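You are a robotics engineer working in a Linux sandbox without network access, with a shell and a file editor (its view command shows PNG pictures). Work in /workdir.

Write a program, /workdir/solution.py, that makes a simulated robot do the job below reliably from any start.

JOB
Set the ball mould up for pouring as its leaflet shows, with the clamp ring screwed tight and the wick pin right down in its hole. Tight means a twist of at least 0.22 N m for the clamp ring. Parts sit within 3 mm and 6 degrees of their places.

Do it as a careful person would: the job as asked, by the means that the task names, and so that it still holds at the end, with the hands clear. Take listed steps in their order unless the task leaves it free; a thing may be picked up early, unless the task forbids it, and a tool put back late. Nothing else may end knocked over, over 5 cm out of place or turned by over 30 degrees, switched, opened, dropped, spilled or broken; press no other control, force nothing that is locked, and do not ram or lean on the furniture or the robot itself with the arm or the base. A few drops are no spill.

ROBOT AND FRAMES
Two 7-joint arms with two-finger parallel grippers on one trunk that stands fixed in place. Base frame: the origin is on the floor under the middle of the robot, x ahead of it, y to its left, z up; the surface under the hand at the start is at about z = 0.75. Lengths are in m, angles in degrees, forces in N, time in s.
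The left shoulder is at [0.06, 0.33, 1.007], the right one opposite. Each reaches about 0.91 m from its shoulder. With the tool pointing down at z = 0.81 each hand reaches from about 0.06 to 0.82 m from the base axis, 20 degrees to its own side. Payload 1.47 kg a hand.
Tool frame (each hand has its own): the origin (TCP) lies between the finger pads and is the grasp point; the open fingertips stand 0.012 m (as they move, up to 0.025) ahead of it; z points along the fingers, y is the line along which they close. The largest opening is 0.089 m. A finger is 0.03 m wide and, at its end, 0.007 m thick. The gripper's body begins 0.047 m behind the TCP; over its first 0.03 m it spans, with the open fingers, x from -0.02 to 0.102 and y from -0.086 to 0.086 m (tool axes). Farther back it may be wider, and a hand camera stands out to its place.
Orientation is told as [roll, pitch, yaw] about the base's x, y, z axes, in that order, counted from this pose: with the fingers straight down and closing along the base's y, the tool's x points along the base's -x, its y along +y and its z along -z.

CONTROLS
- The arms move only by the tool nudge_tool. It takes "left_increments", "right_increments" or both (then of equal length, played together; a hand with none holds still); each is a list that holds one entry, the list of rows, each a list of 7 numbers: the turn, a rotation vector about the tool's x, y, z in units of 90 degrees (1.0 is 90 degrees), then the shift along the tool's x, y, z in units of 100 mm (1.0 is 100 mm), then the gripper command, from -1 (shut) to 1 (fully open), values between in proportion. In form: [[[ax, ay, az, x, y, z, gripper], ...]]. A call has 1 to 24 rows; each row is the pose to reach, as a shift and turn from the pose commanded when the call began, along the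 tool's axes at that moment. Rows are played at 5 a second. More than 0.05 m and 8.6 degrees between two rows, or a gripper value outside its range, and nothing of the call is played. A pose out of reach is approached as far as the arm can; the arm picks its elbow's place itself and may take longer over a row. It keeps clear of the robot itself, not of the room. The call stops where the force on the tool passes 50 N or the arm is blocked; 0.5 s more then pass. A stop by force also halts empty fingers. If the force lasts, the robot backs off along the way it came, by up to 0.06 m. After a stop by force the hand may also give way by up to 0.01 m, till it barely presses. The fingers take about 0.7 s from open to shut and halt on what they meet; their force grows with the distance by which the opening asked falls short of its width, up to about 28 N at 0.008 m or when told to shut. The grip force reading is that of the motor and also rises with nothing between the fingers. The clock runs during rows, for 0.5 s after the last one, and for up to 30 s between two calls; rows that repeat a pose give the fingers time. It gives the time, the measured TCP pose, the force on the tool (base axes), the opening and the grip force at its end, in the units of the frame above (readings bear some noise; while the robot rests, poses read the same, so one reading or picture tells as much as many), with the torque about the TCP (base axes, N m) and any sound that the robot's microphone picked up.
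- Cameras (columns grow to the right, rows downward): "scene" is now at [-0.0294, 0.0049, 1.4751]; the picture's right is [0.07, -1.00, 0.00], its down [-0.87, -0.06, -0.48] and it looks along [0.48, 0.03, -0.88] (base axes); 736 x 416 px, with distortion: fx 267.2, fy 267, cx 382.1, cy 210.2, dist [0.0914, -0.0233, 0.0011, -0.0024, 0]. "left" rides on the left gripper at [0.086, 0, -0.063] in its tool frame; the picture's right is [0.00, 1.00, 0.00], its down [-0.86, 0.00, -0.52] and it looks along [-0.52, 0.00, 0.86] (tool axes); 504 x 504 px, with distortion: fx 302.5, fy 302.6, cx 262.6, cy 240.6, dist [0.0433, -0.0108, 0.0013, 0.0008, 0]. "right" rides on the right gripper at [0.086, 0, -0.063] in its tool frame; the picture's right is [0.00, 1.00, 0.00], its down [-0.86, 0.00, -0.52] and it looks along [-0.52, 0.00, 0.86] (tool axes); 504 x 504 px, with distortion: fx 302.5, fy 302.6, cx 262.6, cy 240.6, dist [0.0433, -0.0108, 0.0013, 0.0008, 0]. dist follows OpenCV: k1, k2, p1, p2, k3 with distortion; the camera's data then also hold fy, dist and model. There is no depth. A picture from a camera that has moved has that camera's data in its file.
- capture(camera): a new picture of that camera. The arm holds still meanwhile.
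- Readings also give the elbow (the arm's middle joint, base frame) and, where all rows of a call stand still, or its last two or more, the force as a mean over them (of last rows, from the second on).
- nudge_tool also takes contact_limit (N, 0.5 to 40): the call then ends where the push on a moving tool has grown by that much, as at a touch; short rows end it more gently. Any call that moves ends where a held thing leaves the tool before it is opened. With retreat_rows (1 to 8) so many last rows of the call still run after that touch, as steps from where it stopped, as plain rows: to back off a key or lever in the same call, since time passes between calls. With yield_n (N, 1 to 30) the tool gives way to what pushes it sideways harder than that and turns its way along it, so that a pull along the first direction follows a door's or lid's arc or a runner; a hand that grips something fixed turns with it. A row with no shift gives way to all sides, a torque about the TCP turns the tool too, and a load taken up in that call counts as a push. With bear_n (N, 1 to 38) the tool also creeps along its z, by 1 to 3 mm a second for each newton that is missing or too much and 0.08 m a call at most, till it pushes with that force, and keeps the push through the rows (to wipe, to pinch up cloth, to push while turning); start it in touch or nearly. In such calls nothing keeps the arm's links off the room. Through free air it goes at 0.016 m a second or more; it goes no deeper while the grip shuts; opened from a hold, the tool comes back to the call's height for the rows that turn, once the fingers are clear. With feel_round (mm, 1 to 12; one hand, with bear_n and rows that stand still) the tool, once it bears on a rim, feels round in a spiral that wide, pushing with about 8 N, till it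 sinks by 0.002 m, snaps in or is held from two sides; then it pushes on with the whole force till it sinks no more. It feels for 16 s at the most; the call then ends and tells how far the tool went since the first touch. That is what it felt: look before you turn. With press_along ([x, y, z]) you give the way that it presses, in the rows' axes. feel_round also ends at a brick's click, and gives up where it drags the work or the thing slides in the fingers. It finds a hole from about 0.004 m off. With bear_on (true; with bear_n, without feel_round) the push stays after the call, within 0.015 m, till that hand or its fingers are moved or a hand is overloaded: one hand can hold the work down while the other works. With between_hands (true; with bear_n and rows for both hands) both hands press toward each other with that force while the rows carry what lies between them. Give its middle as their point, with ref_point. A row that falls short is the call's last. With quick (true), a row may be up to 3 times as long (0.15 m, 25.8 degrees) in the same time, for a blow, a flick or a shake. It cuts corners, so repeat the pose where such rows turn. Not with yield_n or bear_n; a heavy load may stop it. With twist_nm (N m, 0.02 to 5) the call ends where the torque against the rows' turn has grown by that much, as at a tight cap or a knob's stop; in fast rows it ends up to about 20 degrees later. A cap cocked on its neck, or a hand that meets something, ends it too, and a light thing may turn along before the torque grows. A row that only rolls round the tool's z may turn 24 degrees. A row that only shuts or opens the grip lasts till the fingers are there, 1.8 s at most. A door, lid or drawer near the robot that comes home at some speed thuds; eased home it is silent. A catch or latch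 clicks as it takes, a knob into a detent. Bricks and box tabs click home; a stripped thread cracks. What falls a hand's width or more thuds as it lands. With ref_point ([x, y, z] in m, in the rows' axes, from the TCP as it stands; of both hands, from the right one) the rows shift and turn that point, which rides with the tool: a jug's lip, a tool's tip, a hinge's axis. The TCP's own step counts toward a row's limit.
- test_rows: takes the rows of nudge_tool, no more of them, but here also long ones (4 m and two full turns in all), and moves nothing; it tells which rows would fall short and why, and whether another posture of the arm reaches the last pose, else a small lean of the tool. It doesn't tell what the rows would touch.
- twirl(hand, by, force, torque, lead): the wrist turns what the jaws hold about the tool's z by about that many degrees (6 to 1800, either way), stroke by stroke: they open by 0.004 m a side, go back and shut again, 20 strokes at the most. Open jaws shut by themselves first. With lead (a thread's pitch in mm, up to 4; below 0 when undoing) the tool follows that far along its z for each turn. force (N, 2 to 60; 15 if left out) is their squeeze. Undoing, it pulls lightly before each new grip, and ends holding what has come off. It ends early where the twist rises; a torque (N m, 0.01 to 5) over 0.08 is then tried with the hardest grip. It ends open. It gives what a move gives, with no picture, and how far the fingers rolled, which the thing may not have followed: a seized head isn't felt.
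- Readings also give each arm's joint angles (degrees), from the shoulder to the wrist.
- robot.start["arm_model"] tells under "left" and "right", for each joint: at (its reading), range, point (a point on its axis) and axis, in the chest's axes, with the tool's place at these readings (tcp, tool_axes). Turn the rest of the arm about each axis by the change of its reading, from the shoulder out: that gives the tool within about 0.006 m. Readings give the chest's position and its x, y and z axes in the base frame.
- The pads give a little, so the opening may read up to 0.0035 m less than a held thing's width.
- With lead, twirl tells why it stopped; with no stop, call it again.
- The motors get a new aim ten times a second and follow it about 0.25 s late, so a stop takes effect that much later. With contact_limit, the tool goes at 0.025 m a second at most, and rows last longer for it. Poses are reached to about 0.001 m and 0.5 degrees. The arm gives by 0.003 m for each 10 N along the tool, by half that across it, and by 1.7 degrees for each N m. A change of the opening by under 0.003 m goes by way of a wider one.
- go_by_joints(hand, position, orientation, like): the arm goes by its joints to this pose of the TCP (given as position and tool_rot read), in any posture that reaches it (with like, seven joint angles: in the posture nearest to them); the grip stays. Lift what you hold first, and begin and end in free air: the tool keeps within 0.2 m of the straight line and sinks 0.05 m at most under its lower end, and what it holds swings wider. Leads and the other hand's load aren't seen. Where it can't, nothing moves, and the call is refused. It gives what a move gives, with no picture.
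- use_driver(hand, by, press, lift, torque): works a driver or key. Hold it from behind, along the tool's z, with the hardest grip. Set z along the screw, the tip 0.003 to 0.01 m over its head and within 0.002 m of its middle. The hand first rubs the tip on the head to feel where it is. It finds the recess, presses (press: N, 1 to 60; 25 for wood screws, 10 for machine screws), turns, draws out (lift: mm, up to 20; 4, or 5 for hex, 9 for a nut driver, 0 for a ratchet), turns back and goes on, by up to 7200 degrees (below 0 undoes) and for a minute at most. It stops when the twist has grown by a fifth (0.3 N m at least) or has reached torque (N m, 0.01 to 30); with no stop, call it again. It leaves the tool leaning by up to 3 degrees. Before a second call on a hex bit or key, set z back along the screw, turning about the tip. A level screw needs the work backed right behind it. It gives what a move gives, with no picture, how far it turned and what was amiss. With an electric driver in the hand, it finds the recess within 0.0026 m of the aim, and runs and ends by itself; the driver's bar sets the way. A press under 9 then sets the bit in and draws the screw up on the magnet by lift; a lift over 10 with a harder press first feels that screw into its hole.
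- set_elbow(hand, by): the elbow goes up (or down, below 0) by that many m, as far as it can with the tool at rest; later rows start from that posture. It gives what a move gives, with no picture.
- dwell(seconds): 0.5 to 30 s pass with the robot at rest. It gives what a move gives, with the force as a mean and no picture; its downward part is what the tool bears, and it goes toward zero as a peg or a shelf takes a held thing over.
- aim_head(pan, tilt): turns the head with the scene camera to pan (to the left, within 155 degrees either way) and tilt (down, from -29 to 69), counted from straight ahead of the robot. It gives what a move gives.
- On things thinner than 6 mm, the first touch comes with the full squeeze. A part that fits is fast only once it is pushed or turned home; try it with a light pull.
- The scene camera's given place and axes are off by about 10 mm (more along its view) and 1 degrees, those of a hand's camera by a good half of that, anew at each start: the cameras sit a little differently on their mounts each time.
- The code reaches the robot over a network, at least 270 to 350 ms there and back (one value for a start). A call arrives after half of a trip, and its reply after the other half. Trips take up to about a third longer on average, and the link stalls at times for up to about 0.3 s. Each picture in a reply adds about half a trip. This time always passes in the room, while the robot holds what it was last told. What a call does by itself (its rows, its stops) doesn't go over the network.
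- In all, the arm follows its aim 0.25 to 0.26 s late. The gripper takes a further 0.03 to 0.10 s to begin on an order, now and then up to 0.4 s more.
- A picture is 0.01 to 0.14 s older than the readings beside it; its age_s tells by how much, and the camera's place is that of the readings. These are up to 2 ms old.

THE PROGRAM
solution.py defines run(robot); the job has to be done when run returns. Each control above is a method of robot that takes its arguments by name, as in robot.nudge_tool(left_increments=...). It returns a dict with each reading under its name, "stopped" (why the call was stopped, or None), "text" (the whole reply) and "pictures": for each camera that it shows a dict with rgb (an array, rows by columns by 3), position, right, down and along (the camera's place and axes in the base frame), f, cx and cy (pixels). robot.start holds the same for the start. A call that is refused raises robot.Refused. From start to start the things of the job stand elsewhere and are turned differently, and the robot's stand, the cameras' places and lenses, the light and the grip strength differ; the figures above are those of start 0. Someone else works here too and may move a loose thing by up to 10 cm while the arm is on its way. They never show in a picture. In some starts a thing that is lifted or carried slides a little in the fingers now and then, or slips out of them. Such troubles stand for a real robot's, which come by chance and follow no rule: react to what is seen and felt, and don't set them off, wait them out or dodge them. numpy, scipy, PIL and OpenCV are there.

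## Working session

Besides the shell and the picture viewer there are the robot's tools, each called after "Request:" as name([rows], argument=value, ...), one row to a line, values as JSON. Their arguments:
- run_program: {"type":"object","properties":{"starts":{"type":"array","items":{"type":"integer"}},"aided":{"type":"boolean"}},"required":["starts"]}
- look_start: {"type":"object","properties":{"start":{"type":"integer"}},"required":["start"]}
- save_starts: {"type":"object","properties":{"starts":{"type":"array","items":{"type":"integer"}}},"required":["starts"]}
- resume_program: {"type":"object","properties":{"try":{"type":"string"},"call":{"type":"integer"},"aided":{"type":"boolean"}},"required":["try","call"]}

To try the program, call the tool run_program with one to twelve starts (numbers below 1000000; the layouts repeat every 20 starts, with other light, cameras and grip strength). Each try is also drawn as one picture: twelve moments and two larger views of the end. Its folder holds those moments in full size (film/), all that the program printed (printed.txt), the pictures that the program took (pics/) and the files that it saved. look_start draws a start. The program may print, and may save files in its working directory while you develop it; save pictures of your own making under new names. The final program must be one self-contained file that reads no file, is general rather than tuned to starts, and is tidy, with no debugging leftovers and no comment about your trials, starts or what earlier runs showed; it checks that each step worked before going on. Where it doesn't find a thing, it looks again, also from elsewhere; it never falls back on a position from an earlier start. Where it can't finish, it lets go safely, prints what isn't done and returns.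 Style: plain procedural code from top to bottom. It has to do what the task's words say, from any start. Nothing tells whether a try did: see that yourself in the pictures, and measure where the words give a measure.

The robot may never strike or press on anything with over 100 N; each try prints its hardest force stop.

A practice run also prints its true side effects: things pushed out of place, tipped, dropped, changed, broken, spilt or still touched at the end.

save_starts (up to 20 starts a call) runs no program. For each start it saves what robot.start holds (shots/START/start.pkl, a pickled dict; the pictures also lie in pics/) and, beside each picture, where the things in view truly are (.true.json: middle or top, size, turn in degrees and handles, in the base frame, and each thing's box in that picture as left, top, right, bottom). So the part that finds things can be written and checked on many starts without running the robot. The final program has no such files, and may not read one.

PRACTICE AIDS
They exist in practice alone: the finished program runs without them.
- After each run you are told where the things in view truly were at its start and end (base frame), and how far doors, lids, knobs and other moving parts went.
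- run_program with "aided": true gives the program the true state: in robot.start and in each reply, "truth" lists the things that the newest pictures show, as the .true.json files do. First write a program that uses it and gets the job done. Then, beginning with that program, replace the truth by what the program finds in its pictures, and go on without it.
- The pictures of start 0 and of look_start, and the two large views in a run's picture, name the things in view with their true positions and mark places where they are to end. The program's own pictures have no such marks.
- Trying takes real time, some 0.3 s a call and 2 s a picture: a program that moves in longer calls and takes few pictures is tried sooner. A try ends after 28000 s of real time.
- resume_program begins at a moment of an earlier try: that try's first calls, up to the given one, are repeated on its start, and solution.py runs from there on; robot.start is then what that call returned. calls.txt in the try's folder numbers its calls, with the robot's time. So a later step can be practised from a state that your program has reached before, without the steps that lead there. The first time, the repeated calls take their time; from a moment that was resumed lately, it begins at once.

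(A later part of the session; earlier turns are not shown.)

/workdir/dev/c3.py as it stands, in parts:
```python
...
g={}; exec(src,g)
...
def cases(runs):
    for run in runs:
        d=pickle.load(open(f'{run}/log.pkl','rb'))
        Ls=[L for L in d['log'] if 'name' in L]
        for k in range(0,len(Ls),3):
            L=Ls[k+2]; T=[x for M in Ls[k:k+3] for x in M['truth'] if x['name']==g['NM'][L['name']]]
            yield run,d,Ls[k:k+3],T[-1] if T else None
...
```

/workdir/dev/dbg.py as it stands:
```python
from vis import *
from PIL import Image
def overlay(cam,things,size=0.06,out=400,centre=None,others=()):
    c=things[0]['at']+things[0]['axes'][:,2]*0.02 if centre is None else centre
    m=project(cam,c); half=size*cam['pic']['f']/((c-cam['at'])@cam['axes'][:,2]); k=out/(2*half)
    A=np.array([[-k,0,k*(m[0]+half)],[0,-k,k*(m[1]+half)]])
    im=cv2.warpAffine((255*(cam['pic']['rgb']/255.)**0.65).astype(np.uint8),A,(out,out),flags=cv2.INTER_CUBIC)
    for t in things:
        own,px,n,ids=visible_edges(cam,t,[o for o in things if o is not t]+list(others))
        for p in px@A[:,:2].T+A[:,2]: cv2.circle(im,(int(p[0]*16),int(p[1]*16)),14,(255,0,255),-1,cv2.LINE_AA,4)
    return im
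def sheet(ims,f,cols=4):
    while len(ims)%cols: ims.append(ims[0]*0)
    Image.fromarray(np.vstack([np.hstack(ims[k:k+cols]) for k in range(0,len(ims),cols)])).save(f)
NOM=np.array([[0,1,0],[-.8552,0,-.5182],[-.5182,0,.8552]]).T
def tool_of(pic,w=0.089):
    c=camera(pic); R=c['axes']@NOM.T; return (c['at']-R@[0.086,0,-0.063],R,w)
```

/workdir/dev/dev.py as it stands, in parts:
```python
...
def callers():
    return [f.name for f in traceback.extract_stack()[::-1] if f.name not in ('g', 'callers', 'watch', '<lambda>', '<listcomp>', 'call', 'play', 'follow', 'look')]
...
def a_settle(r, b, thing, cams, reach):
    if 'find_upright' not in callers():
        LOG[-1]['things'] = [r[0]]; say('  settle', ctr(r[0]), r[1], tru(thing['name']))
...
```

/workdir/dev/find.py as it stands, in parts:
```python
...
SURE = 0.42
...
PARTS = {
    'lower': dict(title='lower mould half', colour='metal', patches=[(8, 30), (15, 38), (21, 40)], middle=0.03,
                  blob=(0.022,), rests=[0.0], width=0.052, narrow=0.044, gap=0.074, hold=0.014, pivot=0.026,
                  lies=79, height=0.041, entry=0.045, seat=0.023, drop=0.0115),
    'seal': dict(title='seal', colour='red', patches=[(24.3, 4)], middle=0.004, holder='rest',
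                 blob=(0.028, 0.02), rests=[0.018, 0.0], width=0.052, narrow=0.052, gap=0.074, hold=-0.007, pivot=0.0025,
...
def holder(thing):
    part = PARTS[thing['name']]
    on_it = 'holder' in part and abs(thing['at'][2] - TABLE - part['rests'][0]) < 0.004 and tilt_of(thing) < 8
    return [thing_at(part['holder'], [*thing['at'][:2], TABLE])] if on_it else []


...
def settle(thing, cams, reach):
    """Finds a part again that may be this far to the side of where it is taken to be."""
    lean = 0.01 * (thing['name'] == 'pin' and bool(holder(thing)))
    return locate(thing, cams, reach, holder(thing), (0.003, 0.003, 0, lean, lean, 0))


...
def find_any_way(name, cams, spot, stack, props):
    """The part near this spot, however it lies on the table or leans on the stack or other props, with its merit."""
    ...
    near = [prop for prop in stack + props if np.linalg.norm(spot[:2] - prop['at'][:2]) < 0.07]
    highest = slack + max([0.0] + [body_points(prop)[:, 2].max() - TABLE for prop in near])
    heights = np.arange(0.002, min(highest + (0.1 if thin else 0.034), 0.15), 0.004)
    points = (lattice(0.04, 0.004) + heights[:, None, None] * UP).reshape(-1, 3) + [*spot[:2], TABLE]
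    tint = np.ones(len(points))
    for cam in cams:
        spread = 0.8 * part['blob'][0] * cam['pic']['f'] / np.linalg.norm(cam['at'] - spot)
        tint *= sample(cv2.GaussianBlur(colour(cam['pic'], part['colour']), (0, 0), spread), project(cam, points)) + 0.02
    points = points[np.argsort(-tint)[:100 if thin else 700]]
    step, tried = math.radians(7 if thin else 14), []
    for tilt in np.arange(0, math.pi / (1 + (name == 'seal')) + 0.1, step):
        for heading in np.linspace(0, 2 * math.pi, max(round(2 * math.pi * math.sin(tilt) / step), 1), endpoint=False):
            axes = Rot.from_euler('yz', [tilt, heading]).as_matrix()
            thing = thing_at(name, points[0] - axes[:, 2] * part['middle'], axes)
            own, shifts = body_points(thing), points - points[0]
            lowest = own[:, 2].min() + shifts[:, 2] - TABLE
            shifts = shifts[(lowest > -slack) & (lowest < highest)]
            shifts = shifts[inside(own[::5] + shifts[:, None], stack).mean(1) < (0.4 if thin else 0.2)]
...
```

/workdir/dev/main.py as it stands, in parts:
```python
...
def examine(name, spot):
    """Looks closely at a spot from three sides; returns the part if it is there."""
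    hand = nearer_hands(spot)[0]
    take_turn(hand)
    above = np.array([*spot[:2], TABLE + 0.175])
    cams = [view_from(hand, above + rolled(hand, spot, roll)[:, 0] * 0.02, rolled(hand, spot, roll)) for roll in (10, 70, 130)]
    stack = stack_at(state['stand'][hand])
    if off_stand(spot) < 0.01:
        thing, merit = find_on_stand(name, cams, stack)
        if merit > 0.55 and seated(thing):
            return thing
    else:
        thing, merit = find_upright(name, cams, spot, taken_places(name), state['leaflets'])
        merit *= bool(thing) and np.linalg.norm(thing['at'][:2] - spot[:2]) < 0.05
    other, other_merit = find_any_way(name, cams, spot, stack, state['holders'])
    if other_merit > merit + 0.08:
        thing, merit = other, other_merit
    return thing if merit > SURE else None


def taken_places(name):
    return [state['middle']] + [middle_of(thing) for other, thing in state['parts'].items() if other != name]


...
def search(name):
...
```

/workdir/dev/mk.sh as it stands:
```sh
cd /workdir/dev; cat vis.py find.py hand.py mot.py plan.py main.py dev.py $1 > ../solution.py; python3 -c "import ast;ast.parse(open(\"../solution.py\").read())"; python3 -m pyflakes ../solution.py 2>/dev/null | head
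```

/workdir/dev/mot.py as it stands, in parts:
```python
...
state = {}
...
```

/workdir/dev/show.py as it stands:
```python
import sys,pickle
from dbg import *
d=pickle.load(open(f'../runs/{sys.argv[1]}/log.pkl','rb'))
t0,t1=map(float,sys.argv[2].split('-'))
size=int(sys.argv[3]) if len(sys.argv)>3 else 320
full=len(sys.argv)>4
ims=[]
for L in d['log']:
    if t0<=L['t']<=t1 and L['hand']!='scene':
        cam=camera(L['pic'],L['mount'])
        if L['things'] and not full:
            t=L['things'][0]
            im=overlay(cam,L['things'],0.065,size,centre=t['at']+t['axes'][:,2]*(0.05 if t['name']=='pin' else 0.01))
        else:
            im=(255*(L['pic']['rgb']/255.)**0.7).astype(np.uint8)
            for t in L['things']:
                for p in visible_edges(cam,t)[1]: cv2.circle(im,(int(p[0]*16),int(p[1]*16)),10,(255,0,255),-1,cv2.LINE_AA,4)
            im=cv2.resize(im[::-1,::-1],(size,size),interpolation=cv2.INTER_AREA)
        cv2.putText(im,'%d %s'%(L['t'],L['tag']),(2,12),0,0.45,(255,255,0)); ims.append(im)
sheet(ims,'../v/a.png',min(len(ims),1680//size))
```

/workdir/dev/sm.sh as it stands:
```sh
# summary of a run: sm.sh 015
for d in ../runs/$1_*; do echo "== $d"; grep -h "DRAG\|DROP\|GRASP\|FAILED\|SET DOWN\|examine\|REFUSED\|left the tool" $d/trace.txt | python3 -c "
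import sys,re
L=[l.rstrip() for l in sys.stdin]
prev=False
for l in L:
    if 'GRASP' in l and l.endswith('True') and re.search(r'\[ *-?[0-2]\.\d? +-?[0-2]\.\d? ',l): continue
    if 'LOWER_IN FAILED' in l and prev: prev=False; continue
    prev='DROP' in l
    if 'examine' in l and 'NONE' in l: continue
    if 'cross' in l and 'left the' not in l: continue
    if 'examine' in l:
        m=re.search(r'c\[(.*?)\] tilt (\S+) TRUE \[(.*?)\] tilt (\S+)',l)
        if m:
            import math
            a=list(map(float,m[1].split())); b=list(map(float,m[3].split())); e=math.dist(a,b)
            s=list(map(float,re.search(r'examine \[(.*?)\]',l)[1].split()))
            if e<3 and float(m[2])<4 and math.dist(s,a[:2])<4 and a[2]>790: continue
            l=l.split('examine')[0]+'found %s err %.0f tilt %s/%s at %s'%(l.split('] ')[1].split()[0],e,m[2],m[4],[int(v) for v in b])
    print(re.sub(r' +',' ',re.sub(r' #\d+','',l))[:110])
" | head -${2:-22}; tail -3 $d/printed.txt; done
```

```bash
cd /workdir/dev; sh sm.sh 019 36
```

```text
== ../runs/019_start10
116 === DROP lower stand 24.32 TRUE [582. -45. 830.] tilt 0
213 found lower err 1 tilt 179.6/180 at [606, 42, 770]
213 GRASP lower left [ -0.5 -36.3 -16.3] 0.03 cost 63 False
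267 SET DOWN lower c[562.8 51.2 767.1] tilt 88.1 TRUE [564. 53. 775.] tilt 88 [0.3, 55.1, 41.2]
284 found lower err 2 tilt 79.0/79 at [567, 56, 775]
284 GRASP lower left [-10. -11.7 44.7] 0.03 cost 18 False
333 SET DOWN lower c[559.8 50.4 773.5] tilt 12.4 TRUE [559. 51. 774.] tilt 11 [0.2, 54.6, 41.5]
349 found lower err 1 tilt 0.0/0 at [560, 52, 770]
584 === DROP ring stand 21.89 TRUE [570. -51. 887.] tilt 0
643 found ring err 1 tilt 179.2/180 at [541, 1, 767]
675 GRASP ring right [ 0. -25.5 -35.8] 0.02 cost 68 False
706 SET DOWN ring c[536.1 30.3 781.9] tilt 100.1 TRUE [536. 30. 782.] tilt 99 [-0.4, 55.3, -163.6]
727 found ring err 1 tilt 90.0/90 at [528, 32, 780]
758 GRASP ring left [ 10.9 -23.6 -167.9] 0.02 cost 21 False
803 SET DOWN ring c[540.3 31.5 771.8] tilt 10.8 TRUE [541. 32. 773.] tilt 11 [0.6, 55.3, 48.8]
820 found ring err 2 tilt 0.0/0 at [540, 31, 767]
The mould is set up.
== ../runs/019_start13
118 === DROP lower stand 38.76 TRUE [532. -18. 829.] tilt 1
Stopped: the lower mould half was not found.
Not fitted: lower mould half, seal, upper mould half, clamp ring, wick pin
== ../runs/019_start14
126 === DROP lower stand 23.97 TRUE [495. -61. 830.] tilt 0
182 found lower err 49 tilt 177.0/166 at [454, -123, 775]
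182 GRASP lower left [ 0. -12. 128.9] 0.03 cost 177 False
219 PICK FAILED lower (74, 74, 88)
233 found lower err 48 tilt 162.4/167 at [453, -122, 775]
233 GRASP lower right [ 0. -36. 126.5] 0.03 cost 178 False
275 PICK FAILED lower (74, 74, 89)
290 found lower err 1 tilt 167.5/167 at [453, -122, 775]
290 GRASP lower left [ -2.7 -36.2 50.6] 0.03 cost 143 False
338 PICK FAILED lower (74, 74, 89)
348 found lower err 49 tilt 167.9/167 at [453, -122, 775]
348 GRASP lower left [ 0. -36.2 17.6] 0.03 cost 189 False
385 PICK FAILED lower (74, 74, 89)
394 found lower err 47 tilt 161.8/167 at [453, -122, 775]
394 GRASP lower left [ -6.1 -1. 105.4] 0.03 cost 204 False
427 PICK FAILED lower (74, 74, 89)
438 found lower err 47 tilt 162.4/167 at [453, -122, 775]
438 GRASP lower left [ 0. -35.1 -50.7] 0.03 cost 224 False
475 PICK FAILED lower (74, 74, 89)
484 found lower err 48 tilt 167.3/180 at [449, -120, 770]
484 GRASP lower right [ 0. -24. -95.3] 0.03 cost 216 False
522 PICK FAILED lower (74, 74, 89)
533 found lower err 1 tilt 178.0/180 at [449, -120, 770]
533 GRASP lower right [ 1. -15.6 -101.8] 0.03 cost 156 False
586 SET DOWN lower c[408. -19.2 775. ] tilt 111.0 TRUE [409. -19. 778.] tilt 112 [0.5, 55.1, 162.0]
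607 found lower err 3 tilt 166.5/0 at [365, 3, 770]
607 GRASP lower right [ 0. -12. -168.7] 0.03 cost 68 False
650 SET DOWN lower c[406. -19.2 774.4] tilt 99.8 TRUE [405. -19. 777.] tilt 67 [-0.4, 54.9, 161.2]
676 found lower err 1 tilt 79.0/79 at [400, -17, 775]
676 GRASP lower right [ 0. -24. -18.6] 0.03 cost 17 False
731 SET DOWN lower c[590.1 40.5 769.9] tilt 0.2 TRUE [592. 40. 771.] tilt 0 [-0.1, 54.9, 124.6]
757 found lower err 1 tilt 0.0/0 at [592, 40, 770]
872 found seal err 0 tilt 11.0/12 at [511, -41, 811]
872 GRASP seal left [ 1.9 -1.2 -22.6] 0.00 cost 16 False
906 SET DOWN seal c[410.3 -19.9 762.1] tilt 0.5 TRUE [410. -20. 762.] tilt 2 [0.4, -11.8, 14.6]
921 found seal err 1 tilt 0.0/0 at [410, -20, 752]
The mould is set up.
== ../runs/019_start16
122 === DROP lower stand 40.72 TRUE [596. 92. 829.] tilt 0
224 found lower err 1 tilt 175.8/180 at [662, 77, 770]
224 GRASP lower left [ -4.2 -30.2 -80.4] 0.03 cost 72 False
282 SET DOWN lower c[461.2 151.7 774.7] tilt 97.2 TRUE [461. 151. 777.] tilt 95 [0.4, 54.9, 76.0]
299 found lower err 1 tilt 79.0/79 at [456, 159, 774]
299 GRASP lower left [ 0. -24. 67.] 0.03 cost 17 False
351 SET DOWN lower c[460.9 148.5 771.4] tilt 0.3 TRUE [461. 147. 771.] tilt 0 [0.2, 55.2, 75.7]
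367 found lower err 1 tilt 0.0/0 at [460, 147, 770]
581 === DROP ring stand 39.03 TRUE [585. 80. 888.] tilt 0
600 found ring err 1 tilt 9.9/10 at [567, 45, 772]
632 GRASP ring left [ -3.5 14.6 108.6] 0.02 cost 91 False
664 SET DOWN ring c[460.4 71.5 767.3] tilt 0.1 TRUE [461. 71. 768.] tilt 0 [0.1, 24.3, -162.7]
685 found ring err 1 tilt 0.0/0 at [461, 70, 767]
The mould is set up.
```

```bash
cd /workdir/dev; sed -n '/DROP/,$p' ../runs/019_start14/trace.txt | cut -c1-200 | sed -n '4,44p'; python3 show.py 019_start14 174-183 400;
```

```text
131 #61   not holding ['lower_in', 'transfer'] 31.60 [495.  -60.2 866.5]  []
131 #61 LOWER_IN FAILED lower 31.60
131 #61   not holding ['transfer', 'assemble'] 31.60 [495.  -60.2 866.5]  []
144 #70     find_on_stand lower c[507.3 -42.9 790.4] tilt 3.3 0.00 TRUE [ 454. -123.  775.] tilt 166
144 #70     find_any_way NONE 0.00 TRUE [ 454. -123.  775.] tilt 166
144 #70   examine [509.2 -39.9] NONE TRUE [ 454. -123.  775.] tilt 166
172 #76     find_upright lower c[ 454.2 -122.8  770.5] tilt 0.0 0.41 TRUE [ 454. -123.  775.] tilt 166
182 #82     find_upright lower c[ 457.6 -121.   770.5] tilt 0.0 0.25 TRUE [ 454. -123.  775.] tilt 166
182 #82     find_any_way lower c[ 428.5 -162.4  761.2] tilt 177.0 0.49 TRUE [ 454. -123.  775.] tilt 166
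182 #82   examine [ 452.3 -120.7] lower c[ 428.5 -162.4  761.2] tilt 177.0 TRUE [ 454. -123.  775.] tilt 166
182 #82 GRASP lower left [  0.  -12.  128.9] 0.03 cost 177 False
207 #85   settle lower c[ 429.8 -163.3  761.2] tilt 177.0 0.44 TRUE [ 454. -123.  775.] tilt 166
213 #89   settle lower c[ 430.  -163.7  761.2] tilt 177.0 0.35 TRUE [ 454. -123.  775.] tilt 166
213 #90    nudge_tool  left ['move', 'pick'] [ 437.3 -171.6  813.2] [0.0, -11.7, 128.9] F [0.1, 0.0, 1.5] w 73.60 | the force on the tool changed by as much as was asked  
219 #93 PICK FAILED lower (74, 74, 88)
233 #100     find_upright lower c[722.6 117.9 770.5] tilt 0.0 0.30 TRUE [ 453. -122.  775.] tilt 167
233 #100     find_any_way lower c[ 427.7 -161.4  766.8] tilt 162.4 0.48 TRUE [ 453. -122.  775.] tilt 167
233 #100   examine [ 428.8 -162.7] lower c[ 427.7 -161.4  766.8] tilt 162.4 TRUE [ 453. -122.  775.] tilt 167
233 #100 GRASP lower right [  0.  -36.  126.5] 0.03 cost 178 False
258 #101   cross False left ['take_turn', 'transfer', 'assemble'] [ 280.  400. 1080.] [ 2.9 -3.1 -1.6] [  53.  -68.  -32.  134.  -31.  108. -125.]
258 #102    go_by_joints  right ['make_ready', 'take_turn'] [ 389.8 -159.6 1060.5] [0.2, 0.0, -0.2] F [0.3, 0.1, 0.5] w 88.90 | None  [  48.  -22.  -17.  122.   -6.   79. -147.]
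270 #106   settle lower c[ 420.1 -163.   766.8] tilt 162.4 0.20 TRUE [ 453. -122.  775.] tilt 167
275 #109 PICK FAILED lower (74, 74, 89)
290 #116     find_upright lower c[ 453.6 -120.   770.5] tilt 0.0 0.34 TRUE [ 453. -122.  775.] tilt 167
290 #116     find_any_way lower c[ 452.2 -121.8  774.6] tilt 167.5 0.79 TRUE [ 453. -122.  775.] tilt 167
290 #116   examine [ 429.4 -163.7] lower c[ 452.2 -121.8  774.6] tilt 167.5 TRUE [ 453. -122.  775.] tilt 167
290 #116 GRASP lower left [ -2.7 -36.2  50.6] 0.03 cost 143 False
318 #118    go_by_joints  left ['make_ready', 'take_turn'] [ 390.   159.8 1060.3] [0.3, 0.3, 0.1] F [-0.2, -0.4, 0.0] w 88.70 | None  [  48.  -22.  -17.  122.   -6.   79. -147.]
323 #119   cross False left ['pick', 'transfer', 'assemble'] [ 403.5 -172.9  863.9] [-2.9 -1.2  2.5] [ 67.  44.   2.  73. -34.  81. -51.]
325 #121   settle lower c[ 453.2 -122.6  774.6] tilt 167.5 0.55 TRUE [ 453. -122.  775.] tilt 167
330 #124   settle lower c[ 453.2 -122.8  774.6] tilt 167.5 0.46 TRUE [ 453. -122.  775.] tilt 167
333 #126   settle lower c[ 453.6 -120.9  774.6] tilt 167.5 0.22 TRUE [ 453. -122.  775.] tilt 167
338 #129 PICK FAILED lower (74, 74, 89)
348 #135     find_upright lower c[723.6 118.9 770.5] tilt 0.0 0.28 TRUE [ 453. -122.  775.] tilt 167
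348 #135     find_any_way lower c[ 427.4 -162.9  766.9] tilt 167.9 0.50 TRUE [ 453. -122.  775.] tilt 167
348 #135   examine [ 451.1 -123.6] lower c[ 427.4 -162.9  766.9] tilt 167.9 TRUE [ 453. -122.  775.] tilt 167
348 #135 GRASP lower left [  0.  -36.2  17.6] 0.03 cost 189 False
377 #138   settle lower c[ 423.3 -165.1  766.9] tilt 167.9 0.26 TRUE [ 453. -122.  775.] tilt 167
380 #140   settle lower c[ 428.4 -163.1  766.9] tilt 167.9 0.22 TRUE [ 453. -122.  775.] tilt 167
385 #143 PICK FAILED lower (74, 74, 89)
394 #149     find_upright lower c[ 455.8 -119.8  770.5] tilt 0.0 0.25 TRUE [ 453. -122.  775.] tilt 167
```

View /workdir/v/a.png

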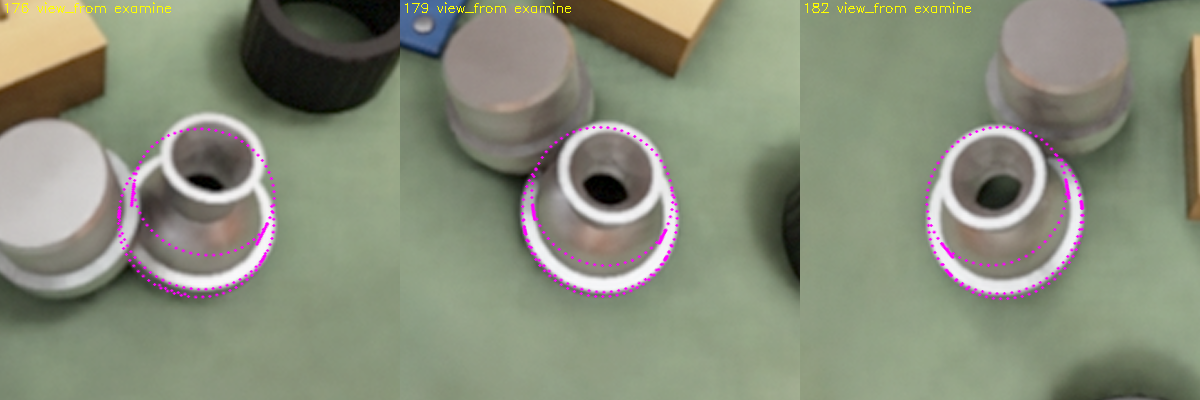

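```bash
cd /workdir/dev; grep -n "^607 " ../runs/019_start14/trace.txt | cut -c1-200; grep -h "find_upright" ../runs/01[3-9]*/trace.txt | python3 -c "
import sys,re,math,collections
H=collections.defaultdict(list)
for l in sys.stdin:
    m=re.search(r'find_upright (\w+) c\[(.*?)\] tilt \S+ (\S+) TRUE \[(.*?)\] tilt (\S+)',l)
    if m:
        e=math.dist(list(map(float,m[2].split())),list(map(float,m[4].split())))
        H[m[1],e<6 and (float(m[5])<5 or m[1]=='seal' and float(m[5])>175)].append(float(m[3]))
for k in sorted(H): v=sorted(H[k]); print(k,len(v),v[:8] if k[1] else v[-8:])
"; grep -h "find_any_way" ../runs/01[4-9]*/trace.txt | python3 -c "
import sys,re,math,collections
H=collections.defaultdict(list)
for l in sys.stdin:
    m=re.search(r'find_any_way (\w+) c\[(.*?)\] tilt (\S+) (\S+) TRUE \[(.*?)\] tilt (\S+)',l)
    if m:
        e=math.dist(list(map(float,m[2].split())),list(map(float,m[5].split())))
        H[m[1],e<8 and (abs(float(m[6])-float(m[3]))<15 or m[1]=='seal')].append(float(m[4]))
for k in sorted(H): v=sorted(H[k]); print(k,len(v),v[:8] if k[1] else v[-8:])
"
```

```text
93:607 #218     find_upright lower c[364.2   3.  770.5] tilt 0.0 0.77 TRUE [365.   3. 770.] tilt 0
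94:607 #218     find_any_way lower c[366.5   3.4 767.9] tilt 166.5 0.45 TRUE [365.   3. 770.] tilt 0
95:607 #218   examine [416.4 -22.1] lower c[366.5   3.4 767.9] tilt 166.5 TRUE [365.   3. 770.] tilt 0
96:607 #218 GRASP lower right [   0.   -12.  -168.7] 0.03 cost 68 False
('lower', False) 67 [0.35, 0.35, 0.35, 0.36, 0.37, 0.41, 0.41, 0.43]
('lower', True) 49 [0.47, 0.52, 0.53, 0.55, 0.56, 0.56, 0.57, 0.59]
('pin', False) 121 [0.41, 0.41, 0.42, 0.42, 0.43, 0.49, 0.59, 0.71]
('pin', True) 32 [0.54, 0.59, 0.61, 0.61, 0.62, 0.65, 0.68, 0.69]
('ring', False) 13 [0.19, 0.29, 0.31, 0.38, 0.51, 0.51, 0.59, 0.62]
('ring', True) 46 [0.53, 0.56, 0.56, 0.59, 0.6, 0.6, 0.62, 0.63]
('seal', False) 16 [0.35, 0.35, 0.35, 0.36, 0.36, 0.36, 0.37, 0.46]
('seal', True) 50 [0.45, 0.46, 0.47, 0.53, 0.55, 0.56, 0.56, 0.57]
('upper', False) 6 [0.22, 0.25, 0.26, 0.33, 0.34, 0.35]
('upper', True) 35 [0.55, 0.55, 0.56, 0.58, 0.58, 0.59, 0.6, 0.61]
('lower', False) 41 [0.4, 0.45, 0.48, 0.48, 0.49, 0.49, 0.5, 0.5]
('lower', True) 19 [0.61, 0.64, 0.7, 0.7, 0.7, 0.73, 0.74, 0.74]
('pin', False) 26 [0.19, 0.24, 0.25, 0.25, 0.25, 0.26, 0.5, 0.6]
('pin', True) 131 [0.52, 0.53, 0.54, 0.54, 0.56, 0.57, 0.6, 0.61]
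('ring', False) 7 [0.06, 0.12, 0.12, 0.13, 0.19, 0.32, 0.49]
('ring', True) 15 [0.66, 0.68, 0.69, 0.76, 0.76, 0.78, 0.9, 0.91]
('seal', False) 6 [0.03, 0.06, 0.08, 0.17, 0.17, 0.25]
('seal', True) 29 [0.64, 0.64, 0.65, 0.66, 0.66, 0.67, 0.67, 0.67]
('upper', True) 6 [0.71, 0.73, 0.73, 0.88, 0.91, 0.91]
```

```bash
cd /workdir/dev; python3 - <<'E'
s=open('main.py').read()
old=s[s.index("    other, other_merit = find_any_way(name, cams, spot, stack, state['holders'])"):s.index('def taken_places')]
new='''    other, other_merit = find_any_way(name, cams, spot, stack, state['holders'] + neighbours(name, cams, spot))
    if other_merit > max(merit + 0.08, SURE if name == 'pin' else SURE + 0.12):
        return other
    return thing if merit > SURE else None


def neighbours(name, cams, spot):
    """The other parts near a spot that these views bear out, with their holders."""
    near = [settle(thing, cams, 0.015) for other, thing in state['parts'].items()
            if other != name and np.linalg.norm(thing['at'][:2] - spot[:2]) < 0.08]
    return [prop for thing, support in near if support > 0.5 for prop in (thing, *holder(thing))]


'''
s=s.replace(old,new)
open('main.py','w').write(s)
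s=open('find.py').read()
old="""    points = points[np.argsort(-tint)[:100 if thin else 700]]
"""
new="""    for prop in props:
        if prop['name'] in PARTS and PARTS[prop['name']]['colour'] == part['colour']:
            tint[np.linalg.norm(points[:, :2] - prop['at'][:2], axis=1) < 0.03] = 0
"""+old
s=s.replace(old,new)
open('find.py','w').write(s)
d=open('dev.py').read()
d=d.replace("if 'find_upright' not in callers():","if 'find_upright' not in callers() and 'neighbours' not in callers():")
open('dev.py','w').write(d)
E
cat > c7.py <<'E'
from c3 import *
for run,d,Ls,T in cases(['../runs/019_start14']):
    L=Ls[2]; name=L['name']
    if not 180<L['t']<490: continue
    g['state'].update(d['state'],reading={'time_s':0},failed=[],fitted=L['fitted'])
    g['state']['parts']={'upper':g['thing_at']('upper',[0.434,-0.154,0.75])}
    cams=[g['camera'](L['pic'],L['mount']) for L in Ls]
    nb=g['neighbours'](name,cams,L['spot'])
    t,m=g['find_any_way'](name,cams,L['spot'],g['stack_at'](g['state']['stand'][L['hand']]),nb)
    print(L['t'],[g['ctr'](n) for n in nb],g['ctr'](t),'%.2f'%m,T['centre'],T['tilt'],flush=True)
E
python3 c7.py
```

```text
182.5 ['upper c[ 428.8 -162.3  774. ] tilt 0.0'] lower c[ 454.  -122.9  775.4] tilt 167.3 0.70 [0.454, -0.123, 0.775] 166
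232.8 ['upper c[ 428.9 -162.4  774. ] tilt 0.0'] lower c[ 453.6 -122.   775. ] tilt 167.9 0.73 [0.453, -0.122, 0.775] 167
290.2 ['upper c[ 427.5 -162.5  774. ] tilt 0.0'] lower c[ 452.1 -121.9  774.7] tilt 167.3 0.82 [0.453, -0.122, 0.775] 167
348.2 ['upper c[ 428.8 -162.5  774. ] tilt 0.0'] lower c[ 453.4 -122.2  775.1] tilt 167.6 0.73 [0.453, -0.122, 0.775] 167
394.5 ['upper c[ 429.  -162.5  774. ] tilt 0.0'] lower c[ 453.5 -122.1  775.1] tilt 167.8 0.73 [0.453, -0.122, 0.775] 167Traceback (most recent call last):
  File "/workdir/dev/c7.py", line 10, in <module>
    print(L['t'],[g['ctr'](n) for n in nb],g['ctr'](t),'%.2f'%m,T['centre'],T['tilt'],flush=True)
                                                                ~^^^^^^^^^^
TypeError: 'NoneType' object is not subscriptable
```

```bash
cd /workdir/dev; grep -h "twirl" ../runs/01[6-9]*/trace.txt | cut -c1-260 | head -20; cat ../runs/019_start16/calls.txt | grep -n -i "twirl" | head; ls ../runs/019_start16
```

```text
332 #171    twirl  left ['turn_ring', 'assemble'] [560.3  60.1 825.3] [0.1, 0.0, 1.0] F [0.4, -0.3, 0.6] w 74.50 | None 900.00 
392 #172    twirl  left ['turn_ring', 'assemble'] [561.   60.2 824.9] [0.0, -0.6, 15.6] F [-0.6, -0.3, -0.4] w 73.20 | the twist at the wrist rose to the torque asked for 182.00 
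377 #188    twirl  left ['turn_ring', 'assemble'] [460.2 110.4 824.3] [-0.4, 0.1, 1.3] F [-0.3, 0.2, 0.6] w 74.50 | None 900.00 
436 #189    twirl  left ['turn_ring', 'assemble'] [459.6 109.9 823.3] [0.0, 0.4, 50.0] F [0.2, 0.0, 0.3] w 73.80 | the twist at the wrist rose to the torque asked for 190.00 
326 #164    twirl  right ['turn_ring', 'assemble'] [560.4 -39.3 823.1] [-0.1, 0.2, -154.1] F [0.0, -1.0, 0.0] w 73.10 | the twist at the wrist rose to the torque asked for 1090.00 
1030 #447    twirl  right ['turn_ring', 'assemble'] [650.5  -0.3 823.2] [-0.3, -1.2, -150.5] F [0.0, 0.1, 0.4] w 74.10 | the twist at the wrist rose to the torque asked for 1084.00 
552 #264    twirl  right ['turn_ring', 'assemble'] [559.7 -40.2 822.9] [0.2, 0.4, -138.5] F [0.1, -0.4, 0.2] w 73.60 | the twist at the wrist rose to the torque asked for 1084.00 
717 #308    twirl  left ['turn_ring', 'assemble'] [460.3  10.1 824.6] [0.2, -0.1, 19.8] F [-0.2, 0.0, -0.5] w 73.60 | the twist at the wrist rose to the torque asked for 1071.00 
439 #213    twirl  left ['turn_ring', 'assemble'] [459.6   9.3 825.6] [0.2, 0.0, -19.3] F [0.4, 0.9, -0.2] w 73.30 | None 910.00 
499 #214    twirl  left ['turn_ring', 'assemble'] [460.2  10.1 823.7] [0.1, -0.6, 30.1] F [-0.4, 0.2, 0.1] w 73.30 | the twist at the wrist rose to the torque asked for 161.00 
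902 #396    twirl  left ['turn_ring', 'assemble'] [559.6 110.3 825.7] [0.2, 0.3, -34.0] F [-0.2, 0.2, -0.2] w 73.10 | None 940.00 
963 #397    twirl  left ['turn_ring', 'assemble'] [560.4 110.9 824.9] [0.2, -0.4, 50.9] F [-0.8, 0.1, 0.4] w 73.10 | the twist at the wrist rose to the torque asked for 134.00 
659 #298    twirl  left ['turn_ring', 'assemble'] [460.   10.  825.4] [0.0, 0.5, -18.2] F [0.3, -0.2, 0.2] w 73.80 | None 910.00 
718 #299    twirl  left ['turn_ring', 'assemble'] [460.1   9.9 825. ] [0.5, 0.2, 35.9] F [0.5, -0.4, 1.0] w 73.80 | the twist at the wrist rose to the torque asked for 161.00 
1015 #387    twirl  left ['turn_ring', 'assemble'] [610.3 110.5 824.3] [0.2, -0.3, 51.3] F [0.2, 0.2, -0.6] w 74.00 | the twist at the wrist rose to the torque asked for 1061.00 
918 #372    twirl  right ['turn_ring', 'assemble'] [579.8 -70.6 823.7] [0.5, -0.3, -142.1] F [0.6, 0.2, -0.2] w 74.60 | the twist at the wrist rose to the torque asked for 1084.00 
1488 #608    twirl  right ['turn_ring', 'assemble'] [510.1 -39.6 824.1] [-0.1, 0.4, -132.8] F [0.8, -0.2, -0.4] w 73.70 | the twist at the wrist rose to the torque asked for 1084.00 
785 #336    twirl  left ['turn_ring', 'assemble'] [559.9 109.5 823.5] [0.1, -0.6, 56.1] F [-0.5, 1.1, 0.4] w 74.20 | the twist at the wrist rose to the torque asked for 1042.00 
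336:336 861.6 s twirl
calls.txt
film
film.png
log.pkl
pics
printed.txt
solution.py
trace.txt
```

```bash
cd /workdir; cat > solution.py <<'E'
import numpy as np
def run(robot):
    def ring(r):
        r=robot.capture(camera='left')
        return [(t['yaw'],t['centre'][2]) for t in r.get('truth',[]) if t['name']=='clamp ring']
    r=robot.nudge_tool(left_increments=[[[0,0,0,0,0,0,-1]]*5])
    print('shut',r['left_gripper_width'],r['left_wrist_torque'],ring(r))
    for way,n in ((1,12),(-1,30)):
        for k in range(n):
            r=robot.nudge_tool(left_increments=[[[0,0,way*0.4/90,0,0,0,-1]]])
            d=robot.dwell(seconds=1)
            print(way,k,'yaw',d['left_tool_rot'][2],'Tz',r['left_wrist_torque'][2],d['left_wrist_torque'][2],ring(r) if k%3==2 else '')
            if abs(d['left_wrist_torque'][2])>0.36 and way>0: break
E
```

```text
(no output)
```

Request:
resume_program(try="019_start16", call=336, aided=true)

```text
start 16: the program ran to its end; ended at 965 s after 100 calls; force stops 0; side effects: bm upper is still touched; picture: runs/020_start16/film.png
truly, at the start (base frame, m): lower mould half middle [0.389, 0.134, 0.77], turned 57.0 degrees; upper mould half middle [0.648, 0.316, 0.774], turned -52.0 degrees; mould seal middle [0.534, 0.283, 0.77], turned 95.0 degrees; wick pin middle [0.603, -0.003, 0.807], turned 125.0 degrees; clamp ring middle [0.493, -0.046, 0.767], turned -93.0 degrees; advent candle middle [0.54, 0.455, 0.808], turned 90.0 degrees; wooden star middle [0.46, 0.455, 0.808], turned -90.0 degrees; seal rest middle [0.534, 0.283, 0.761], turned 95.0 degrees; star block middle [0.5, 0.455, 0.765], turned -90.0 degrees; candle cup middle [0.41, 0.592, 0.778], turned 90.0 degrees; stepped holder middle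 [0.57, 0.67, 0.786], turned -90.0 degrees; pin block middle [0.604, -0.003, 0.767], turned -55.0 degrees; candle cup middle [0.41, 0.644, 0.778], turned 90.0 degrees; ball mould leaflet middle [0.838, 0.093, 0.883], turned -84.0 degrees; candle stairs leaflet middle [0.789, 0.67, 0.883], turned -90.0 degrees; cup block middle [0.41, 0.67, 0.761], turned -90.0 degrees
truly, at the end (base frame, m): lower mould half middle [0.458, 0.167, 0.775], turned 142.0 degrees; upper mould half middle [0.562, 0.109, 0.819], turned 108.0 degrees; mould seal middle [0.534, 0.283, 0.77], turned 95.0 degrees; wick pin middle [0.605, -0.005, 0.807], turned 124.0 degrees; clamp ring middle [0.413, -0.004, 0.767], turned -166.0 degrees; pin block middle [0.604, -0.003, 0.767], turned -55.0 degrees; seal rest middle [0.534, 0.283, 0.761], turned 95.0 degrees; ball mould leaflet middle [0.838, 0.093, 0.883], turned -84.0 degrees; advent candle middle [0.54, 0.455, 0.808], turned 90.0 degrees; star block middle [0.5, 0.455, 0.765], turned -90.0 degrees; wooden star middle [0.46, 0.455, 0.808], turned -90.0 degrees
shut 0.0285 [0.05, -0.02, -0.01] [(-166.0, 0.767)]
1 0 yaw -4.5 Tz -0.02 0.0 
1 1 yaw -4.5 Tz 0.0 0.0 
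1 2 yaw -5.0 Tz 0.02 0.02 [(-166.0, 0.767)]
1 3 yaw -5.5 Tz 0.02 0.0 
1 4 yaw -6.0 Tz -0.02 0.01 
1 5 yaw -6.5 Tz -0.03 -0.02 [(-166.0, 0.767)]
1 6 yaw -6.5 Tz 0.05 -0.01 
1 7 yaw -7.0 Tz -0.01 -0.04 
1 8 yaw -7.5 Tz -0.03 -0.01 [(-166.0, 0.767)]
1 9 yaw -8.0 Tz 0.0 0.01 
1 10 yaw -8.5 Tz -0.02 0.03 
1 11 yaw -8.5 Tz -0.03 -0.02 [(-166.0, 0.767)]
-1 0 yaw -8.5 Tz 0.02 -0.03 
-1 1 yaw -8.0 Tz -0.03 0.0 
-1 2 yaw -7.5 Tz -0.03 0.0 [(-166.0, 0.767)]
-1 3 yaw -7.5 Tz 0.0 -0.02 
-1 4 yaw -7.0 Tz -0.01 0.01 
-1 5 yaw -6.5 Tz 0.01 -0.03 [(-166.0, 0.767)]
-1 6 yaw -6.1 Tz -0.03 -0.01 
-1 7 yaw -5.6 Tz -0.01 -0.01 
-1 8 yaw -5.1 Tz 0.0 -0.01 [(-166.0, 0.767)]
-1 9 yaw -5.1 Tz 0.0 -0.03 
-1 10 yaw -4.6 Tz 0.0 0.0 
-1 11 yaw -4.0 Tz -0.01 0.01 [(-166.0, 0.767)]
-1 12 yaw -3.6 Tz 0.03 0.0 
-1 13 yaw -3.1 Tz -0.01 0.0 
-1 14 yaw -3.1 Tz -0.02 -0.01 [(-166.0, 0.767)]
-1 15 yaw -2.6 Tz -0.01 0.03 
-1 16 yaw -2.1 Tz -0.02 0.01 
-1 17 yaw -1.5 Tz -0.01 -0.02 [(-166.0, 0.767)]
-1 18 yaw -1.1 Tz 0.02 -0.01 
-1 19 yaw -1.0 Tz -0.04 0.0 
-1 20 yaw -0.5 Tz 0.0 0.01 [(-166.0, 0.767)]
-1 21 yaw -0.1 Tz 0.0 -0.02 
-1 22 yaw 0.5 Tz 0.01 0.03 
-1 23 yaw 0.9 Tz 0.0 0.0 [(-166.0, 0.767)]
-1 24 yaw 1.0 Tz -0.01 0.02 
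-1 25 yaw 1.4 Tz -0.03 0.01 
-1 26 yaw 2.0 Tz 0.0 -0.01 [(-166.0, 0.767)]
-1 27 yaw 2.5 Tz -0.01 0.0 
-1 28 yaw 2.9 Tz -0.03 -0.02 
-1 29 yaw 2.9 Tz 0.0 0.03 [(-166.0, 0.767)]
```

```bash
cd /workdir/dev; cat > tq.py <<'E'
def TROUBLE(robot):
    real = globals()['call']
    def g(control, **a):
        r = real(control, **a)
        if control == 'twirl' and r and 'torque' in r:
            h = a['hand']
            def ring():
                return [t['yaw'] for t in robot.capture(camera=h).get('truth', []) if t['name'] == 'clamp ring']
            def tz():
                return np.mean([robot.dwell(seconds=0.5)[h + '_wrist_torque'][2] for _ in range(4)])
            t0 = tz()
            robot.nudge_tool(**{h + '_increments': [[[0, 0, 0, 0, 0, 0, -1]] * 5]})
            print('open %.3f shut %.3f' % (t0, tz()), ring())
            for k in range(14):
                d = robot.nudge_tool(**{h + '_increments': [[[0, 0, 0.5 / 90, 0, 0, 0, -1]]]})
                t = tz()
                print('  yaw', d[h + '_tool_rot'][2], 'Tz %.3f' % t, ring())
                if abs(t) > 0.4: break
            state['reading'] = d
        return r
    globals()['call'] = g
E
sh mk.sh tq.py
```

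```text
(no output)
```

Request:
run_program(starts=[22,26], aided=true)

```text
start 22: the program ran to its end; ended at 674 s after 216 calls; force stops 0; side effects: none; picture: runs/021_start22/film.png
truly, at the start (base frame, m): lower mould half middle [0.528, 0.172, 0.77], turned -151.0 degrees; upper mould half middle [0.354, 0.058, 0.774], turned -167.0 degrees; mould seal middle [0.413, 0.149, 0.77], turned 94.0 degrees; wick pin middle [0.387, -0.112, 0.807], turned 65.0 degrees; clamp ring middle [0.26, -0.146, 0.767], turned -100.0 degrees; wooden star middle [0.36, 0.355, 0.808], turned -90.0 degrees; advent candle middle [0.44, 0.355, 0.808], turned 90.0 degrees; seal rest middle [0.413, 0.149, 0.761], turned 94.0 degrees; star block middle [0.4, 0.355, 0.765], turned -90.0 degrees; pin block middle [0.388, -0.113, 0.767], turned -115.0 degrees; ball mould leaflet middle [0.711, 0.041, 0.883], turned -84.0 degrees; candle cup middle [0.31, 0.492, 0.778], turned 90.0 degrees; stepped holder middle [0.47, 0.57, 0.786], turned -90.0 degrees
truly, at the end (base frame, m): lower mould half middle [0.576, 0.091, 0.77], turned -121.0 degrees; upper mould half middle [0.354, 0.058, 0.774], turned -167.0 degrees; mould seal middle [0.413, 0.149, 0.77], turned 94.0 degrees; wick pin middle [0.387, -0.112, 0.807], turned 65.0 degrees; clamp ring middle [0.26, -0.146, 0.767], turned -100.0 degrees; wooden star middle [0.36, 0.355, 0.808], turned -90.0 degrees; candle cup middle [0.31, 0.492, 0.778], turned 90.0 degrees; advent candle middle [0.44, 0.355, 0.808], turned 90.0 degrees; candle cup middle [0.31, 0.544, 0.778], turned 90.0 degrees; star block middle [0.4, 0.355, 0.765], turned -90.0 degrees; candle cup middle [0.31, 0.596, 0.778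], turned 90.0 degrees; cup block middle [0.31, 0.57, 0.761], turned -90.0 degrees; stepped holder middle [0.47, 0.57, 0.786], turned -90.0 degrees; candle cup middle [0.31, 0.648, 0.778], turned 90.0 degrees; seal rest middle [0.413, 0.149, 0.761], turned 94.0 degrees; pin block middle [0.388, -0.113, 0.767], turned -115.0 degrees
Stopped: the lower mould half was not found.
Not fitted: lower mould half, seal, upper mould half, clamp ring, wick pin

start 26: the program ran to its end; ended at 686 s after 336 calls; force stops 0; side effects: none; picture: runs/021_start26/film.png
truly, at the start (base frame, m): lower mould half middle [0.513, -0.04, 0.77], turned 50.0 degrees; upper mould half middle [0.501, 0.063, 0.774], turned -129.0 degrees; mould seal middle [0.636, 0.126, 0.77], turned 66.0 degrees; wick pin middle [0.582, -0.111, 0.807], turned 25.0 degrees; clamp ring middle [0.461, -0.145, 0.767], turned -104.0 degrees; pin block middle [0.581, -0.112, 0.767], turned -155.0 degrees; dish ring middle [0.382, -0.481, 0.768], turned -115.0 degrees; seal rest middle [0.636, 0.126, 0.761], turned 66.0 degrees; ring rest middle [0.382, -0.481, 0.757], turned -135.0 degrees
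truly, at the end (base frame, m): lower mould half middle [0.65, 0.0, 0.793], turned 31.0 degrees; upper mould half middle [0.65, 0.0, 0.832], turned -130.0 degrees; wick pin middle [0.648, 0.0, 0.826], turned -41.0 degrees; clamp ring middle [0.651, 0.0, 0.803], turned -96.0 degrees; dish ring middle [0.382, -0.481, 0.768], turned -115.0 degrees; ring rest middle [0.382, -0.481, 0.757], turned -135.0 degrees; warmer leg middle [0.474, -0.573, 0.81], turned 45.0 degrees; warmer leg middle [0.509, -0.538, 0.81], turned 45.0 degrees; leg block middle [0.474, -0.573, 0.761], turned -135.0 degrees
open -0.003 shut 0.077 [-95.0]
  yaw 43.1 Tz 0.178 [-96.0]
  yaw 42.7 Tz 0.125 [-96.0]
  yaw 42.3 Tz 0.158 [-96.0]
  yaw 41.5 Tz 0.085 [-96.0]
  yaw 41.1 Tz 0.075 [-96.0]
  yaw 40.7 Tz 0.060 [-96.0]
  yaw 40.2 Tz 0.158 [-96.0]
  yaw 39.7 Tz -0.000 [-96.0]
  yaw 39.2 Tz 0.193 [-96.0]
  yaw 38.4 Tz 0.028 [-96.0]
  yaw 37.9 Tz -0.055 [-96.0]
  yaw 37.3 Tz 0.018 [-96.0]
  yaw 36.9 Tz -0.068 [-96.0]
  yaw 36.7 Tz 0.012 [-96.0]
The mould is set up.
```

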